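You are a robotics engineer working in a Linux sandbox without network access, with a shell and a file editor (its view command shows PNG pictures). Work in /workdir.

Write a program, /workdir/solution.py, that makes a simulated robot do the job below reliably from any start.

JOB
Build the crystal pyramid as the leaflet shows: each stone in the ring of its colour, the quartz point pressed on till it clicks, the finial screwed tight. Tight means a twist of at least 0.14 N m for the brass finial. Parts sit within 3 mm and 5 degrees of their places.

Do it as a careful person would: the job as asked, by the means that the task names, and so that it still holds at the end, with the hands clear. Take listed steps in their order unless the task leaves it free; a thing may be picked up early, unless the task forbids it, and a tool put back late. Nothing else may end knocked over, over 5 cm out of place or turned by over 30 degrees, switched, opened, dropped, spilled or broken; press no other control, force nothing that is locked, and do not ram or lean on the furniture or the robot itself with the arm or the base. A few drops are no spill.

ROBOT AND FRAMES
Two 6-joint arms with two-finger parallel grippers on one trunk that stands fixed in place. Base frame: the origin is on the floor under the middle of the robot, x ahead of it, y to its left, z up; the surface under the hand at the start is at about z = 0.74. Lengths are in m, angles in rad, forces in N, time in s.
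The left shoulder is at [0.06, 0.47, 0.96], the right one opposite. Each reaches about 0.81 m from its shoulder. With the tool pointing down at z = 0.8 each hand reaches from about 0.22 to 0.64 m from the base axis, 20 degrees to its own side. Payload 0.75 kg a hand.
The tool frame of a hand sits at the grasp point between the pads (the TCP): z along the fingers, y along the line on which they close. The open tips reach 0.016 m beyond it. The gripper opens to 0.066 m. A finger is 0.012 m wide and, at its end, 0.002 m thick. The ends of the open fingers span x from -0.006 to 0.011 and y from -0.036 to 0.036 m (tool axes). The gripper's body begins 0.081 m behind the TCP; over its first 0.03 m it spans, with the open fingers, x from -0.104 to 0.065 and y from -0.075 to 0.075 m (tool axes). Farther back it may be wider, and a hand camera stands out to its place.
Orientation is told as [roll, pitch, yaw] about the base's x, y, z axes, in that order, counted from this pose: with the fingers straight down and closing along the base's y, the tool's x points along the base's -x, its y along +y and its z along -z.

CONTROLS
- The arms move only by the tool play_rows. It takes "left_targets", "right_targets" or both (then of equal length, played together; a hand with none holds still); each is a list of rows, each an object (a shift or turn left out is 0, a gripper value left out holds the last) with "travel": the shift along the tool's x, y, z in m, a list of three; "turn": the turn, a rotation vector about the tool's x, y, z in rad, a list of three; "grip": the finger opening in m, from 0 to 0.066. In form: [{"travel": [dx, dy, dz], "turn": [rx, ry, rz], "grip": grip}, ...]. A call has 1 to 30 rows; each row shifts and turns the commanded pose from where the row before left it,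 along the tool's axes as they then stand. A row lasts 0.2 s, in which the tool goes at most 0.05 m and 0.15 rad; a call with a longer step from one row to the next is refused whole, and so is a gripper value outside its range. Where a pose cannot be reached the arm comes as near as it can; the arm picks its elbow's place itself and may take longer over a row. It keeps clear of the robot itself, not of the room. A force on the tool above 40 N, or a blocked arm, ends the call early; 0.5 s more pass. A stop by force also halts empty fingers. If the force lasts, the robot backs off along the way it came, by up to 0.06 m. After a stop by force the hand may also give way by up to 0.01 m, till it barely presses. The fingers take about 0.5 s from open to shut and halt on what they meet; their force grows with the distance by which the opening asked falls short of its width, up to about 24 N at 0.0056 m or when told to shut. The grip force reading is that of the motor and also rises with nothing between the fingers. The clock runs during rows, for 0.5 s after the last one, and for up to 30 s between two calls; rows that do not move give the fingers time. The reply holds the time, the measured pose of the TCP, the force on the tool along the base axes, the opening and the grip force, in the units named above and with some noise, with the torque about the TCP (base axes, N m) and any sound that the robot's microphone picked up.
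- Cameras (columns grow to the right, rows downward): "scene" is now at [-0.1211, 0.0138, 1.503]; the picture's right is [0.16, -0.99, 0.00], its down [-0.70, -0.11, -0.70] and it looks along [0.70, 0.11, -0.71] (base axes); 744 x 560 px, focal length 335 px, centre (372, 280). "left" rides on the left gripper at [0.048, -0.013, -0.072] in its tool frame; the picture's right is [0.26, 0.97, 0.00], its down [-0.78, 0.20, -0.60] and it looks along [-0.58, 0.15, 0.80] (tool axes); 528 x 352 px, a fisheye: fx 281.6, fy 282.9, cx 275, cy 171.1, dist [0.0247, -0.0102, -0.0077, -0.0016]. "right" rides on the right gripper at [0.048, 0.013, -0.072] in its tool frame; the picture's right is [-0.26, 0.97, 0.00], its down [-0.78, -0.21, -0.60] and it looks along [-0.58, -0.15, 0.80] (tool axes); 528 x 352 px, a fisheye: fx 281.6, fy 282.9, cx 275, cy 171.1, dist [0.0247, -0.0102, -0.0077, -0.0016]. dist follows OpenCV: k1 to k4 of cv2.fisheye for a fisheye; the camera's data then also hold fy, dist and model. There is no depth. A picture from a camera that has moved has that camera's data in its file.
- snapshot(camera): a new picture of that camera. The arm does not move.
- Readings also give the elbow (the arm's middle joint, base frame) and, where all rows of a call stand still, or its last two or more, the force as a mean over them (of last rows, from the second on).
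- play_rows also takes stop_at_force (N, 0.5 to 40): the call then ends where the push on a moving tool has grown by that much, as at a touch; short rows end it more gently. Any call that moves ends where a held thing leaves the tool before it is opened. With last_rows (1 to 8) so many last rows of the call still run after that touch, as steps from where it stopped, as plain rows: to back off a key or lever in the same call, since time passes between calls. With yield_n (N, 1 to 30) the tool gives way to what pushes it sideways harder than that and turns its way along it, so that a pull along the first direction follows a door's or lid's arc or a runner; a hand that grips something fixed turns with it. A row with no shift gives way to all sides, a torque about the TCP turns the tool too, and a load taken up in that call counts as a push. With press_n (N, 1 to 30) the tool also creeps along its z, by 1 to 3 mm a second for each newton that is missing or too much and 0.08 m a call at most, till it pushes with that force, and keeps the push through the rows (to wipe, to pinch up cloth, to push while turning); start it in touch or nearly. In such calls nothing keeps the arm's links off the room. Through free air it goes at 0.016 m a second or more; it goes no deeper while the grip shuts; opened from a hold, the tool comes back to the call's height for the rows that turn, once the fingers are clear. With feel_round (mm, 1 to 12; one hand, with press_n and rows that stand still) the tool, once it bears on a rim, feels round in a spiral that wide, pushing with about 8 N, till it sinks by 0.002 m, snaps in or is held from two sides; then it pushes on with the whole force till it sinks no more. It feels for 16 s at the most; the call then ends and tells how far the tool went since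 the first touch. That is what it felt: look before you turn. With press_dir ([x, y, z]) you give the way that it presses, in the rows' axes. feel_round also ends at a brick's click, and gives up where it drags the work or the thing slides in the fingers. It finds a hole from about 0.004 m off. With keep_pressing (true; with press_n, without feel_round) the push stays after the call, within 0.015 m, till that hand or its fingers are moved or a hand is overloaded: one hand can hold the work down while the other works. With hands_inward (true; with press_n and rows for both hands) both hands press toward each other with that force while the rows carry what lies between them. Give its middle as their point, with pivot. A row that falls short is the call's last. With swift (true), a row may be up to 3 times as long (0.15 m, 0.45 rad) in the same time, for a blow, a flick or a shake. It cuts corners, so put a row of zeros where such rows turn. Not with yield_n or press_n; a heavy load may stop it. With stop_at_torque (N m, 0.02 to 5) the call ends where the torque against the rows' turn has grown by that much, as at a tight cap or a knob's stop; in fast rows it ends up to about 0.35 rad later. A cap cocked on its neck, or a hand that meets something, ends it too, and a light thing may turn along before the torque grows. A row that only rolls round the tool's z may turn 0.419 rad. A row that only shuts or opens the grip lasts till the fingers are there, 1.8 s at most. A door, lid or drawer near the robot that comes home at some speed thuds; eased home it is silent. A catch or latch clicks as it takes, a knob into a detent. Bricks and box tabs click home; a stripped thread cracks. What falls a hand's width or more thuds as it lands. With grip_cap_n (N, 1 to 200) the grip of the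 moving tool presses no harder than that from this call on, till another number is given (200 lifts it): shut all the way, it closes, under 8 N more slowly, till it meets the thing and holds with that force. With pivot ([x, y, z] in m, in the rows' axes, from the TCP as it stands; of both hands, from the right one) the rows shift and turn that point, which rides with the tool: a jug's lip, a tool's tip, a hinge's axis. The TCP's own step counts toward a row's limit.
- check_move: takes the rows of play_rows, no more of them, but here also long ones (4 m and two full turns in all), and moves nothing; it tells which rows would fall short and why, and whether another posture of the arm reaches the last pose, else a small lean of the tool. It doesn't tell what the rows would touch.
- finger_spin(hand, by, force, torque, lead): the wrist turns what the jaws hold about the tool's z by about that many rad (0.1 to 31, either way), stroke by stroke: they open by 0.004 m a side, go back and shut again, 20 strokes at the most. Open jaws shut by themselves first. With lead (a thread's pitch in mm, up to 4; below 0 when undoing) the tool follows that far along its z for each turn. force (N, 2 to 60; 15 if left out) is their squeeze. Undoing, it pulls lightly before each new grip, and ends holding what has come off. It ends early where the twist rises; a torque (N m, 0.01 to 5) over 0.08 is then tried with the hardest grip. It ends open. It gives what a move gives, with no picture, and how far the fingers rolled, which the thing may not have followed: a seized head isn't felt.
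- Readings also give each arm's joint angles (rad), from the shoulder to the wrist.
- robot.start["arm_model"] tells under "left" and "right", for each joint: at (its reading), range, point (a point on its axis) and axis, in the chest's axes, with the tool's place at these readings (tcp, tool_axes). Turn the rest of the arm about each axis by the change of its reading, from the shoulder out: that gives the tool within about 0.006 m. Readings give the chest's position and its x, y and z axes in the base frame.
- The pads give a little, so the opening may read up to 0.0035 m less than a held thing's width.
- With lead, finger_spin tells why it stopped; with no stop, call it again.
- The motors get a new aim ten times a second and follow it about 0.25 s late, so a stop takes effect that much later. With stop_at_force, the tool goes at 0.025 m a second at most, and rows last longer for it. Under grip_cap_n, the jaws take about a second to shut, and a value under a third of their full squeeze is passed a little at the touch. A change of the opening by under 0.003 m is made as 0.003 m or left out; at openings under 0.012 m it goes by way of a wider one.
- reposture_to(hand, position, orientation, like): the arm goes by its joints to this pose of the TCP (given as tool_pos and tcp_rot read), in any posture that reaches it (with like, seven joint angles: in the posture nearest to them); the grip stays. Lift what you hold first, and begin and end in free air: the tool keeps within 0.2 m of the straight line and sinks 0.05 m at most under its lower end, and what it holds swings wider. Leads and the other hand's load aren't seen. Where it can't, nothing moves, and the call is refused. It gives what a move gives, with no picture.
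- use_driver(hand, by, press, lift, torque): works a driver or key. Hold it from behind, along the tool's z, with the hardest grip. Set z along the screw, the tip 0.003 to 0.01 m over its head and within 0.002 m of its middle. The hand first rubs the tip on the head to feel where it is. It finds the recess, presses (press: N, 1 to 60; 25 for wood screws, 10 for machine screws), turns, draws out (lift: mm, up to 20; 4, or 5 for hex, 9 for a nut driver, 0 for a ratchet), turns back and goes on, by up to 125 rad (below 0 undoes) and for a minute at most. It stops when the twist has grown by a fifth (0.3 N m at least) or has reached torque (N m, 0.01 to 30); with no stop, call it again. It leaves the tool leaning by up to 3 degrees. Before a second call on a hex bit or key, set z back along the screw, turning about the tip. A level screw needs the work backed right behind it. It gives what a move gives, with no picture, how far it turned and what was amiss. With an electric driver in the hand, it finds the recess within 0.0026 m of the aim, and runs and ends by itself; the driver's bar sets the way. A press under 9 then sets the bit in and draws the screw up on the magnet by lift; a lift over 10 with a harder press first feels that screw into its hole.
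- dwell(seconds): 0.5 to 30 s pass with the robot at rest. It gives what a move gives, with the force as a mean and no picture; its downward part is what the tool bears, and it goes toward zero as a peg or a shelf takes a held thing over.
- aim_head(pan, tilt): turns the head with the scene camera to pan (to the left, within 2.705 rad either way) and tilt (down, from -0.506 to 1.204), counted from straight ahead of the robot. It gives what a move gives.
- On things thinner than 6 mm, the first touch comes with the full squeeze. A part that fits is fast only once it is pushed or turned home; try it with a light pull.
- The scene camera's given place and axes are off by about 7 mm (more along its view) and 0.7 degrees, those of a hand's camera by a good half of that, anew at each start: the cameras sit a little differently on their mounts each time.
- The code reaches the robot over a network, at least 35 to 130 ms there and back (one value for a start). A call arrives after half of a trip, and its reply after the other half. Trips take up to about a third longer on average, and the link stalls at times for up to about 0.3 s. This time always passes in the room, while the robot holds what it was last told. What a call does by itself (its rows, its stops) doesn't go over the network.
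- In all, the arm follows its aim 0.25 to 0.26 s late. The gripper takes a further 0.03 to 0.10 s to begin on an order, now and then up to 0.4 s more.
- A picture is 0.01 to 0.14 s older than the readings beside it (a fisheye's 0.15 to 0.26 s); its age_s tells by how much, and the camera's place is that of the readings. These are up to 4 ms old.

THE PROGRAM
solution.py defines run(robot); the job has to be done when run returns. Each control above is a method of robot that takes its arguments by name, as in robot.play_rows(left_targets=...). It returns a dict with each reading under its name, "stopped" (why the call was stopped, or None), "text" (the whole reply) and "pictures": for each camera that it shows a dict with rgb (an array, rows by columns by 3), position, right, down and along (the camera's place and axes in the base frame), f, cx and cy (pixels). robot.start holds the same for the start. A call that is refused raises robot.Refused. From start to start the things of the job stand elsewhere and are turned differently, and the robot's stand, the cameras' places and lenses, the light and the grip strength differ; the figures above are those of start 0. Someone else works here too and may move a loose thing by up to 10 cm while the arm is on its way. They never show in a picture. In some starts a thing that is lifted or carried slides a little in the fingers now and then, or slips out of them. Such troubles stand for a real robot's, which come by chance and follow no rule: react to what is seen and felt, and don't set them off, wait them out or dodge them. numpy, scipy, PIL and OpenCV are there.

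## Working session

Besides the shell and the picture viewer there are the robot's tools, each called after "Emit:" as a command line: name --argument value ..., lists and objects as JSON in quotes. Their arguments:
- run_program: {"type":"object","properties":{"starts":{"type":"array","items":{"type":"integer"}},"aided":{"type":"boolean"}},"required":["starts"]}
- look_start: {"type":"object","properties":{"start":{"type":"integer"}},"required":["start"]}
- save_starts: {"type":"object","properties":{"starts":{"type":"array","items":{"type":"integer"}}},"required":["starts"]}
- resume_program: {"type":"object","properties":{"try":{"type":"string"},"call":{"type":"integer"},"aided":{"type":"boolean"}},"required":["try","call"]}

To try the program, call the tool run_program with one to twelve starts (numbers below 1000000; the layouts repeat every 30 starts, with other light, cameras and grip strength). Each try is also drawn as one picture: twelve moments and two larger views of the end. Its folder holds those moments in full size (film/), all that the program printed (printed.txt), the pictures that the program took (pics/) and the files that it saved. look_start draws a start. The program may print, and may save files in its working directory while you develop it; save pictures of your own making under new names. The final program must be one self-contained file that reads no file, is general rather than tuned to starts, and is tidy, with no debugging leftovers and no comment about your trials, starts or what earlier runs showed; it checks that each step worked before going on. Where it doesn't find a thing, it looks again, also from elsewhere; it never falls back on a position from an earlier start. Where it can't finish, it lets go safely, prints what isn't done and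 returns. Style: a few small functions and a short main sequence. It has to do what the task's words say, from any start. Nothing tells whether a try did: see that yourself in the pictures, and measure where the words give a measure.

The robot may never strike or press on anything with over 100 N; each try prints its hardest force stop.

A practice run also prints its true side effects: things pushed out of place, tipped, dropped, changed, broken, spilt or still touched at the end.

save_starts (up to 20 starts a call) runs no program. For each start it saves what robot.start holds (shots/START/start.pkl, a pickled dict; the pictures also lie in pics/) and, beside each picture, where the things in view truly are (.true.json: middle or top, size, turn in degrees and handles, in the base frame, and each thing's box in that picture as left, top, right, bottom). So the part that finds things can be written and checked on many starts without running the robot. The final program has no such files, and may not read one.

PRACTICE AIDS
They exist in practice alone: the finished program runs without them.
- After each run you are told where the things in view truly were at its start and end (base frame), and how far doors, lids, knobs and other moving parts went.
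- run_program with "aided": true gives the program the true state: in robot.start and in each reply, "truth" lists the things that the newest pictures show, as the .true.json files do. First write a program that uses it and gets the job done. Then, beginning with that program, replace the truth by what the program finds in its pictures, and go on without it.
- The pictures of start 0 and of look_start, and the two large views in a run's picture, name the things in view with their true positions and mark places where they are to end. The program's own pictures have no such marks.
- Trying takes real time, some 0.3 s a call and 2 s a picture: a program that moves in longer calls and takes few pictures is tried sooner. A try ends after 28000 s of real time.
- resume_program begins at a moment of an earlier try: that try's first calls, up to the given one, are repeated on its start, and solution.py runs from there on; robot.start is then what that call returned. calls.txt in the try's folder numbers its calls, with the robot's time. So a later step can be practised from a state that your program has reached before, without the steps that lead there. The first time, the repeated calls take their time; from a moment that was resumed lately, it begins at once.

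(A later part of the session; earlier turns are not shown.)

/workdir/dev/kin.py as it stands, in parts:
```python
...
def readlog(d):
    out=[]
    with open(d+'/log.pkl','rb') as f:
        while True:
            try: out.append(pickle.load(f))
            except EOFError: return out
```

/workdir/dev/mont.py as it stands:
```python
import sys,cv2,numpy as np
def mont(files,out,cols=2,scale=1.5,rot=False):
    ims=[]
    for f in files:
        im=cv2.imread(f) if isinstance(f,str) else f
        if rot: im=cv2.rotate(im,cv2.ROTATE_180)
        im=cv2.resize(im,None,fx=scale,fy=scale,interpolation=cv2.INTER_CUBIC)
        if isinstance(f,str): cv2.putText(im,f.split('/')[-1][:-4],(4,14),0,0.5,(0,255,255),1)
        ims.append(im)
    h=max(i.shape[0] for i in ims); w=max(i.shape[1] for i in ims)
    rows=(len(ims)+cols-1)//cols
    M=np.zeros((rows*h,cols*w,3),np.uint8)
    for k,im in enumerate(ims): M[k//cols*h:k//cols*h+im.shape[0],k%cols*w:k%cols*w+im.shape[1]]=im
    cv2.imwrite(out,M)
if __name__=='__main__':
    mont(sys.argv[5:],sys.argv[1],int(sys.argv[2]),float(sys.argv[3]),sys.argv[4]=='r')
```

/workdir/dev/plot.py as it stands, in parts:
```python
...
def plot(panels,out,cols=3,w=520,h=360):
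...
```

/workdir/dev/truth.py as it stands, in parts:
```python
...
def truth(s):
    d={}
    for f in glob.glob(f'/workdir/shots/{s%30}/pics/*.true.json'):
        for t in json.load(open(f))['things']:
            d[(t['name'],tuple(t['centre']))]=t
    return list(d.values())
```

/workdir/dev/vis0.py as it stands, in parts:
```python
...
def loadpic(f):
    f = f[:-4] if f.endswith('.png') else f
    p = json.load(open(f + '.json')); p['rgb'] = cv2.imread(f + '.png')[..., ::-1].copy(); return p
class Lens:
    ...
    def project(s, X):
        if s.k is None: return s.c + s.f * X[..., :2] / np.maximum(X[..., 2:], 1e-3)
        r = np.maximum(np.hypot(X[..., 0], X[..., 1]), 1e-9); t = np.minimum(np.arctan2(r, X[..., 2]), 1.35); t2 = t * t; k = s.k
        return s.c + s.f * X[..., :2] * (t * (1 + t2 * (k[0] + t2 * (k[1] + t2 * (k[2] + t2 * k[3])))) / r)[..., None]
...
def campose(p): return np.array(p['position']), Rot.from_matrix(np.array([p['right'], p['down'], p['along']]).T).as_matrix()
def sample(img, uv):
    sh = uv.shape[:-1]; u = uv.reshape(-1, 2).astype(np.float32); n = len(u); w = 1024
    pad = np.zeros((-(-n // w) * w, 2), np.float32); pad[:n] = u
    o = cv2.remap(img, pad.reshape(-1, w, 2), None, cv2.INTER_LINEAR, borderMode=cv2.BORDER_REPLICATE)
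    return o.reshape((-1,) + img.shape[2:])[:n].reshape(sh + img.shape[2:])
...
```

View /tmp/p.png

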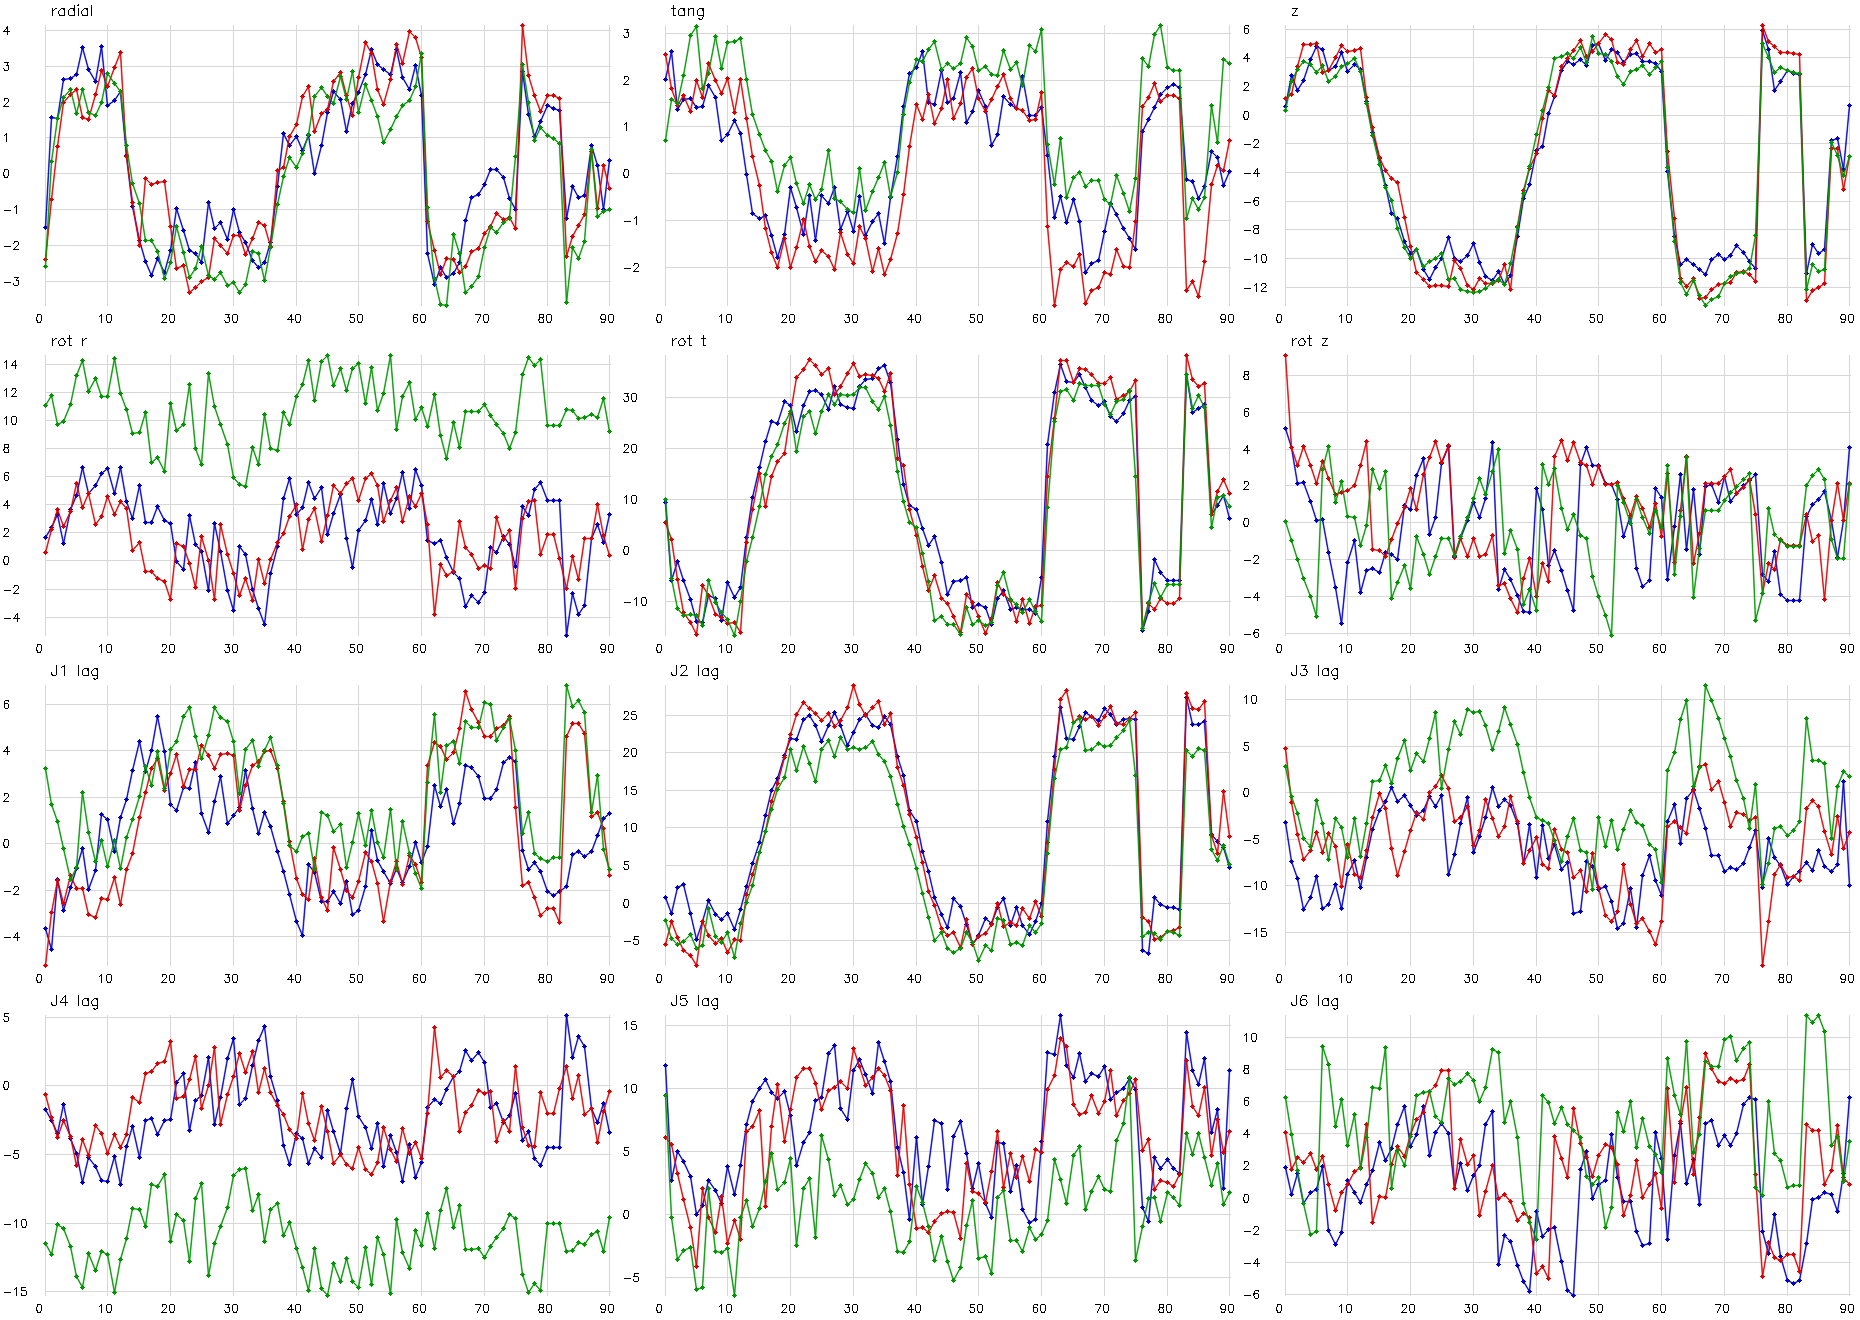

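```bash
cd /workdir
ls runs/005_start13/pics | grep png | tr '\n' ' '; cat runs/005_start13/calls.txt | cut -c1-100 | head -40; python3 dev/mont.py /tmp/a.png 3 1.1 n $(ls runs/005_start13/pics/*.png | grep -v 000_ | head -9)
```

```text
000_left.png 000_right.png 000_scene.png 067_scene.png 069_right.png 072_right.png 075_right.png 076_left.png 079_right.png 080_left.png 083_right.png 1 2.4 s play_rows
2 4.5 s play_rows
3 5.4 s play_rows
4 6.3 s play_rows
5 7.1 s play_rows
6 8.0 s play_rows
7 8.8 s play_rows
8 9.7 s play_rows
9 10.5 s play_rows
10 11.4 s play_rows
11 12.2 s play_rows
12 13.0 s play_rows
13 13.9 s play_rows
14 14.7 s play_rows
15 15.6 s play_rows
16 16.4 s play_rows
17 17.3 s play_rows
18 18.1 s play_rows
19 18.9 s play_rows
20 19.8 s play_rows
21 20.6 s play_rows
22 21.5 s play_rows
23 22.4 s play_rows
24 23.3 s play_rows
25 24.1 s play_rows
26 25.0 s play_rows
27 25.8 s play_rows
28 26.7 s play_rows
29 27.5 s play_rows
30 28.3 s play_rows
31 29.2 s play_rows
32 30.0 s play_rows
33 30.9 s play_rows
34 31.8 s play_rows
35 32.6 s play_rows
36 33.5 s play_rows
37 34.3 s play_rows
38 35.1 s play_rows
39 36.0 s play_rows
40 36.8 s play_rows
```

View /tmp/a.png

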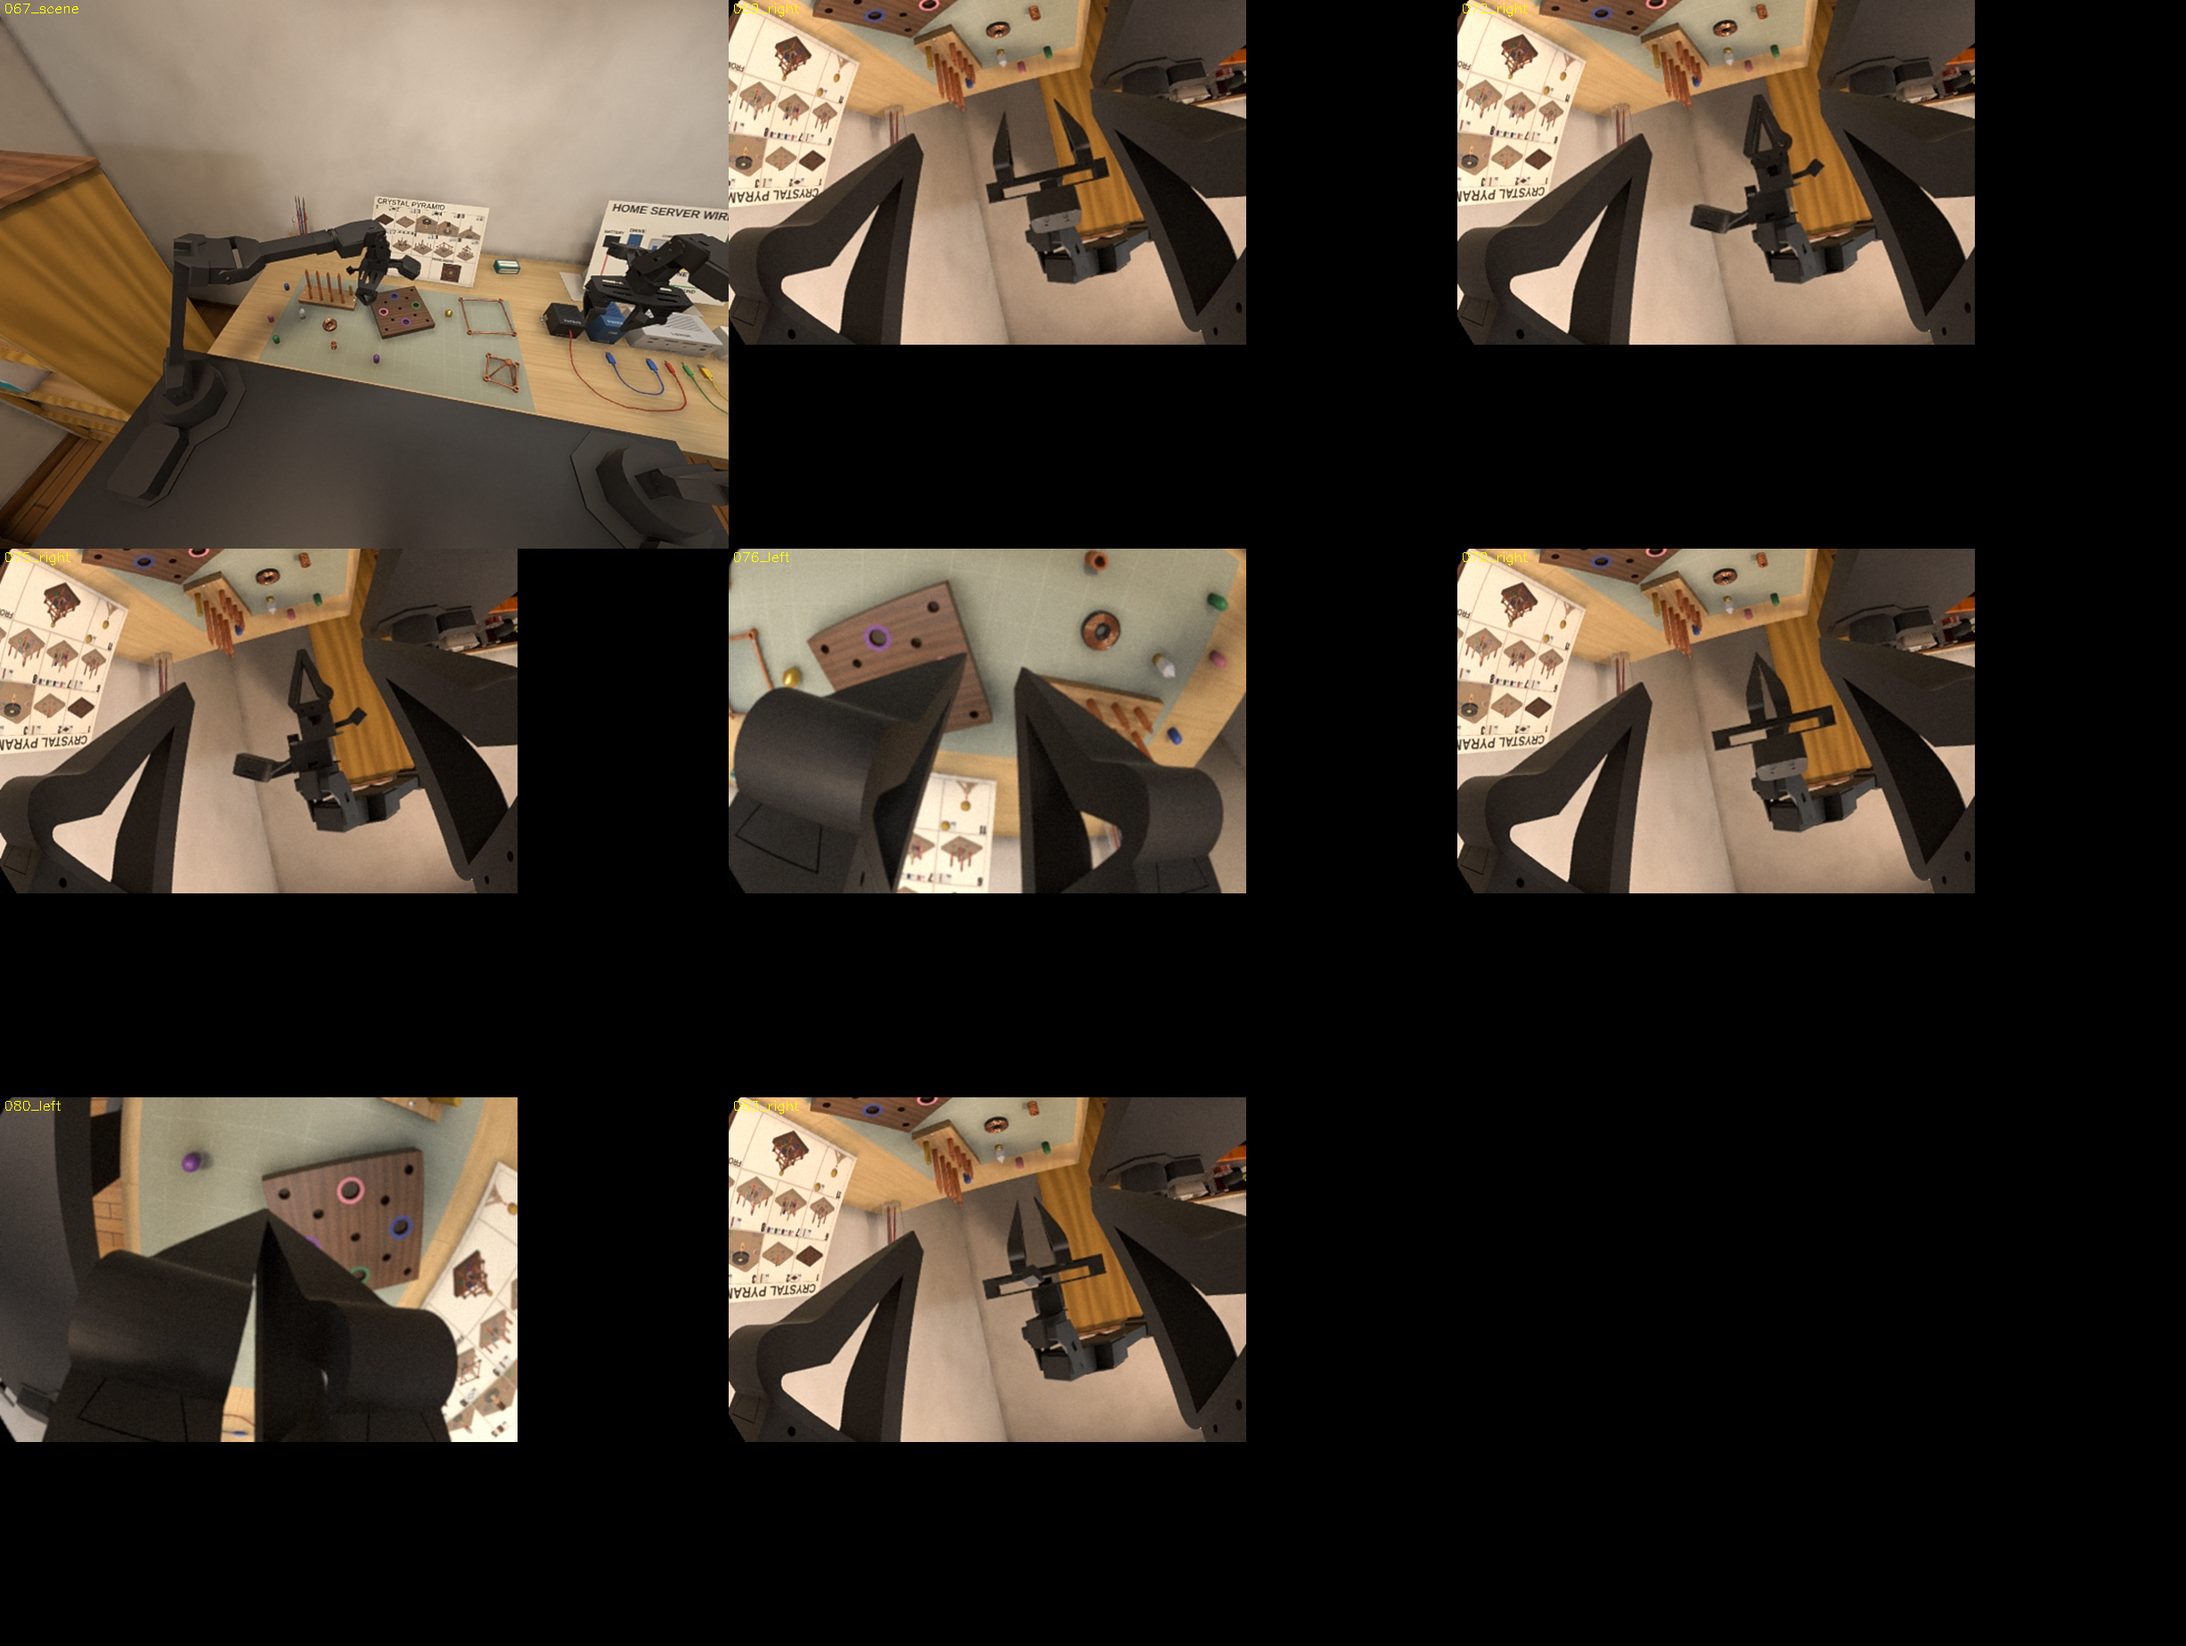

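```bash
cd /workdir; python3 - <<'EOF'
import cv2,numpy as np
P='runs/005_start13/pics/'
ims=[]
for f in ('069','075','079','083'):
    im=cv2.imread(P+f+'_right.png')[85:260,220:410]
    im=(255*(im/255.)**0.55).astype('u1')
    ims.append(cv2.resize(im,None,fx=2.5,fy=2.5,interpolation=cv2.INTER_CUBIC))
cv2.imwrite('/tmp/a.png',np.hstack(ims))
EOF
```

```text
(no output)
```

View /tmp/a.png

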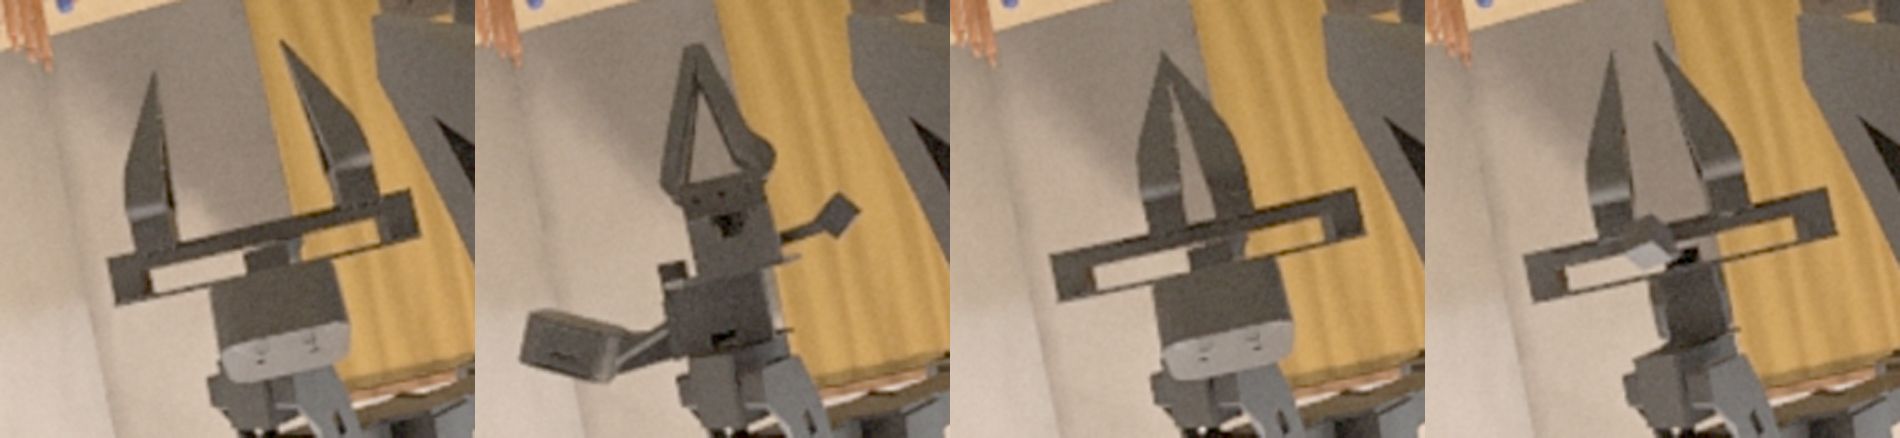

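```bash
cd /workdir
python3 - <<'EOF'
import sys; sys.path.insert(0,'dev')
from vis0 import *; from truth import truth
np.set_printoptions(precision=2,suppress=True,linewidth=200)
D=pickle.load(open('dev/ba.pkl','rb'))
for run in sorted({e['run'] for e in D}):
  for side in('left','right'):
    v=[]
    for e in D:
        if e['run']==run and e['side']==side and e['q']>.75:
            p=loadpic(e['f']); g=np.random.RandomState(0).uniform(-.08,.08,(400,3))*[1,1,0]; uv=Lens(p).project((g-e['t'])@e['R']); ok=(uv>0).all(1)&(uv<[527,351]).all(1)
            c=sample(p['rgb'],uv[ok]).astype(float); c=c[c[:,0]>c[:,2]*1.35]; v.append(np.r_[np.median(c,0),p['rgb'].mean(),np.median(p['rgb'][300:330,20:60])])
    v=np.array(v); print(run,side,v.mean(0),v.std(0),np.corrcoef(v[:,0],v[:,3])[0,1].round(2))
X,Y=np.meshgrid(np.arange(.35,.55,.005),np.arange(-.3,.35,.005)); G=np.stack([X,Y,0*X+.74],-1).reshape(-1,3)
for s in range(0,30,2):
    p=pickle.load(open(f'shots/{s}/start.pkl','rb'))['pictures']['scene']; t,R=campose(p); L=Lens(p)
    c=sample(p['rgb'],L.project((G-t)@R)).astype(float); m=np.median(c,0); pl=[t for t in truth(s) if 'plinth' in t['name']][0]['centre']
    g=np.random.RandomState(0).uniform(-.05,.05,(400,3))*[1,1,0]+[pl[0],pl[1],.766]; w=np.median(sample(p['rgb'],L.project((g-t)@R)),0)
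    print(s,m,w/m)
EOF
```

```text
runs/006_start22 left [130.82  91.7   67.96 104.88  32.39] [8.39 6.4  5.5  6.89 3.52] 0.66
runs/006_start22 right [138.88 100.83  75.04 121.51  31.17] [ 8.84  7.57  6.96 10.38  4.52] 0.91
runs/006_start25 left [111.52  76.    57.96  92.11  27.75] [5.54 4.15 3.76 5.3  2.71] 0.34
runs/006_start25 right [95.54 64.96 46.58 84.47 20.67] [5.76 4.34 4.24 6.44 3.2 ] 0.91
runs/006_start7 left [122.59  91.07  72.23 103.58  37.75] [10.06  8.37  7.88  8.17  3.26] 0.74
runs/006_start7 right [120.    81.42  58.25 106.13  32.17] [ 6.65  4.79  3.7  10.98  3.39] 0.91
0 [139. 140. 118.] [0.78 0.6  0.54]
2 [165. 162. 138.] [0.78 0.58 0.51]
4 [150. 142. 114.] [0.78 0.57 0.49]
6 [135. 124. 105.] [0.78 0.6  0.52]
8 [162. 161. 144.] [0.77 0.55 0.47]
10 [139. 131. 110.] [0.78 0.59 0.51]
12 [184.  169.  140.5] [0.79 0.61 0.52]
14 [159. 151. 126.] [0.76 0.56 0.47]
16 [136. 128. 107.] [0.83 0.61 0.5 ]
18 [138.  128.  112.5] [0.86 0.68 0.59]
20 [130. 123. 102.] [0.8  0.59 0.49]
22 [187. 168. 142.] [0.77 0.6  0.52]
24 [157.  153.  131.5] [0.75 0.54 0.46]
26 [181. 168. 143.] [0.8  0.58 0.5 ]
28 [179. 174. 147.] [0.82 0.62 0.54]
```

```bash
cd /workdir; python3 - <<'EOF'
import sys; sys.path.insert(0,'dev')
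from plot import *; from base1 import *; from kin import readlog
np.set_printoptions(precision=1,suppress=True,linewidth=200)
d=np.loadtxt('runs/009_start26/q.txt'); log=[o for n,name,kw,o in readlog('runs/009_start26') if name=='play_rows'][2:]
for i in list(range(14,34))+list(range(64,84)):
    r=d[i]; o=log[i]; qj=np.array(o['left_joint angles'])[[0,1,3,4,5,6]]
    print(i,((r[2:8]-d[0,2:8])*1e3),((r[8:14]-d[0,2:8])*1e3),(qj-d[0,2:8])*1e3)
EOF
```

```text
14 [12. 30. 30. 15. 18. 18.] [11.6 33.8 27.3 14.1 25.  16.5] [12.9 33.8 26.7 14.  24.9 17. ]
15 [10.8 27.  27.  13.5 16.2 16.2] [11.9 33.7 27.  12.3 24.5 16.3] [12.9 33.8 26.7 12.  24.9 15. ]
16 [ 9.6 24.  24.  12.  14.4 14.4] [11.8 33.5 22.4 12.9 15.1 14.5] [12.9 33.8 20.7 12.  17.9 15. ]
17 [ 8.4 21.  21.  10.5 12.6 12.6] [11.7 34.5 15.  11.5 19.6 14.7] [10.9 33.8 15.7 10.  19.9 15. ]
18 [ 7.2 18.  18.   9.  10.8 10.8] [10.8 33.9  9.1 10.7 21.2 14. ] [10.9 33.8  8.7 10.  22.9 15. ]
19 [ 6.  15.  15.   7.5  9.   9. ] [ 8.3 34.4  8.7  9.3 14.8 11.6] [ 8.9 33.8  8.7  9.  15.9 11. ]
20 [ 4.8 12.  12.   6.   7.2  7.2] [ 7.8 34.4  7.9  9.2 15.5 11.2] [ 7.9 33.8  8.7  9.  15.9 11. ]
21 [3.6 9.  9.  4.5 5.4 5.4] [ 7.4 34.2  6.9  3.6 16.3 10.3] [ 7.9 33.8  6.7  2.  15.9 11. ]
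22 [2.4 6.  6.  3.  3.6 3.6] [ 4.9 32.7  3.1  2.3 15.2  8.9] [ 5.9 32.8  3.7  2.  14.9  8. ]
23 [1.2 3.  3.  1.5 1.8 1.8] [ 4.4 28.9  3.   1.9 13.4  8.4] [ 3.9 28.8  1.7  2.  12.9  6. ]
24 [0. 0. 0. 0. 0. 0.] [ 3.2 25.3  0.6  2.1 10.4  7. ] [ 1.9 26.8 -1.3  2.  12.9  6. ]
25 [-1.2 -3.  -3.  -1.5 -1.8 -1.8] [ 3.  21.4 -1.2 -3.2  6.6  6.1] [ 1.9 21.8 -1.3 -3.   7.9  4. ]
26 [-2.4 -6.  -6.  -3.  -3.6 -3.6] [ 1.4 19.3 -5.5 -3.   6.3  4.3] [ 0.9 18.8 -5.3 -3.   7.9  4. ]
27 [-3.6 -9.  -9.  -4.5 -5.4 -5.4] [ -0.4  14.5 -12.1  -1.7   4.7  -4.8] [  0.9  14.8 -12.3  -3.    5.9  -6. ]
28 [ -4.8 -12.  -12.   -6.   -7.2  -7.2] [ -1.   12.3 -14.7  -8.8   3.4  -3.6] [ -1.1  12.8 -15.3  -9.    3.9  -6. ]
29 [ -6.  -15.  -15.   -7.5  -9.   -9. ] [ -2.1  11.1 -16.5  -8.1   1.   -6.9] [ -3.1  11.8 -17.3  -9.    2.9  -6. ]
30 [ -7.2 -18.  -18.   -9.  -10.8 -10.8] [ -3.4  11.1 -23.7  -8.3   2.4  -8.1] [ -3.1   9.8 -22.3  -9.    2.9  -8. ]
31 [ -8.4 -21.  -21.  -10.5 -12.6 -12.6] [ -7.    5.4 -25.1  -8.2  -0.9 -13.7] [ -6.1   5.8 -26.3  -9.    0.9 -13. ]
32 [ -9.6 -24.  -24.  -12.  -14.4 -14.4] [ -7.1   1.  -24.7 -11.   -4.1 -14. ] [ -6.1   2.8 -26.3 -10.   -3.1 -15. ]
33 [-10.8 -27.  -27.  -13.5 -16.2 -16.2] [ -7.4  -0.9 -29.7 -11.   -5.3 -14.2] [ -8.1  -1.2 -29.3 -10.   -4.1 -17. ]
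64 [-1.6 -4.  -4.  -2.  -2.4 -2.4] [ 2.  24.3 -8.4 -0.9 10.9  4.5] [  1.9  25.8 -10.3  -2.   12.9   4. ]
65 [ -5.6 -14.  -14.   -7.   -8.4  -8.4] [ -1.7  10.  -13.7  -6.3   0.3  -6.9] [ -1.1  11.8 -15.3  -7.    2.9  -6. ]
66 [ -9.6 -24.  -24.  -12.  -14.4 -14.4] [ -4.7   0.9 -21.1 -15.4  -6.5  -9.4] [ -5.1   0.8 -22.3 -17.   -4.1 -10. ]
67 [-13.6 -34.  -34.  -17.  -20.4 -20.4] [ -7.1  -9.6 -30.9 -19.  -12.3 -11.4] [ -8.1  -8.2 -33.3 -19.  -11.1 -13. ]
68 [-13.6 -34.  -34.  -17.  -20.4 -20.4] [ -7.8  -9.2 -33.6 -18.4 -10.9 -12.4] [ -8.1  -9.2 -33.3 -19.  -11.1 -13. ]
69 [-13.6 -34.  -34.  -17.  -20.4 -20.4] [ -8.4 -10.3 -32.8 -17.4 -12.4 -13.1] [ -8.1  -9.2 -34.3 -19.  -11.1 -13. ]
70 [-14.  -35.  -35.  -17.5 -21.  -21. ] [ -9.4 -10.1 -36.1 -18.1 -12.1 -13.9] [-10.1  -9.2 -36.3 -19.  -11.1 -15. ]
71 [-14.4 -36.  -36.  -18.  -21.6 -21.6] [ -9.8  -9.8 -39.7 -18.4 -10.2 -14.2] [-10.1 -11.2 -38.3 -19.  -11.1 -15. ]
72 [-14.8 -37.  -37.  -18.5 -22.2 -22.2] [ -9.8 -13.1 -39.2 -22.6 -14.4 -15. ] [-10.1 -11.2 -41.3 -23.  -13.1 -17. ]
73 [-15.2 -38.  -38.  -19.  -22.8 -22.8] [-10.1 -14.2 -40.3 -21.5 -13.8 -15.4] [-10.1 -13.2 -41.3 -23.  -13.1 -17. ]
74 [-15.6 -39.  -39.  -19.5 -23.4 -23.4] [-10.1 -14.4 -42.  -22.8 -13.8 -15.1] [-10.1 -13.2 -43.3 -23.  -13.1 -17. ]
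75 [-16. -40. -40. -20. -24. -24.] [-14.5 -14.6 -42.7 -18.6 -13.3 -22.5] [-13.1 -15.2 -43.3 -19.  -13.1 -22. ]
76 [0. 0. 0. 0. 0. 0.] [ -1.8  -1.9 -18.5  -3.    5.1  -4.9] [ -1.1  -2.2 -19.3  -3.    5.9  -4. ]
77 [0.4 1.  1.  0.5 0.6 0.6] [ -1.3  -1.4 -12.9  -3.9   6.5  -2.2] [ -1.1  -1.2 -12.3  -3.    5.9  -3. ]
78 [0.8 2.  2.  1.  1.2 1.2] [-1.5 -2.9 -6.8 -3.4  3.2 -2.5] [-1.1 -1.2 -8.3 -3.   5.9 -3. ]
79 [1.2 3.  3.  1.5 1.8 1.8] [-1.9 -1.6 -4.7  1.   4.5 -2. ] [-1.1 -1.2 -5.3  0.   3.9 -3. ]
80 [1.6 4.  4.  2.  2.4 2.4] [-1.2  0.2 -5.2 -0.   5.  -1.1] [-1.1  0.8 -5.3  0.   5.9 -3. ]
81 [1.6 4.  4.  2.  2.4 2.4] [-1.2  0.3 -5.  -0.   4.7 -1.1] [-1.1  0.8 -5.3  0.   5.9 -3. ]
82 [1.6 4.  4.  2.  2.4 2.4] [-1.8  0.8 -5.4  1.8  5.6 -2.1] [-1.1  0.8 -5.3  0.   5.9 -3. ]
83 [-12. -30. -30. -15. -18. -18.] [ -7.4  -2.1 -31.7 -13.6  -5.8 -13.4] [ -8.1  -2.2 -33.3 -14.   -4.1 -15. ]
```

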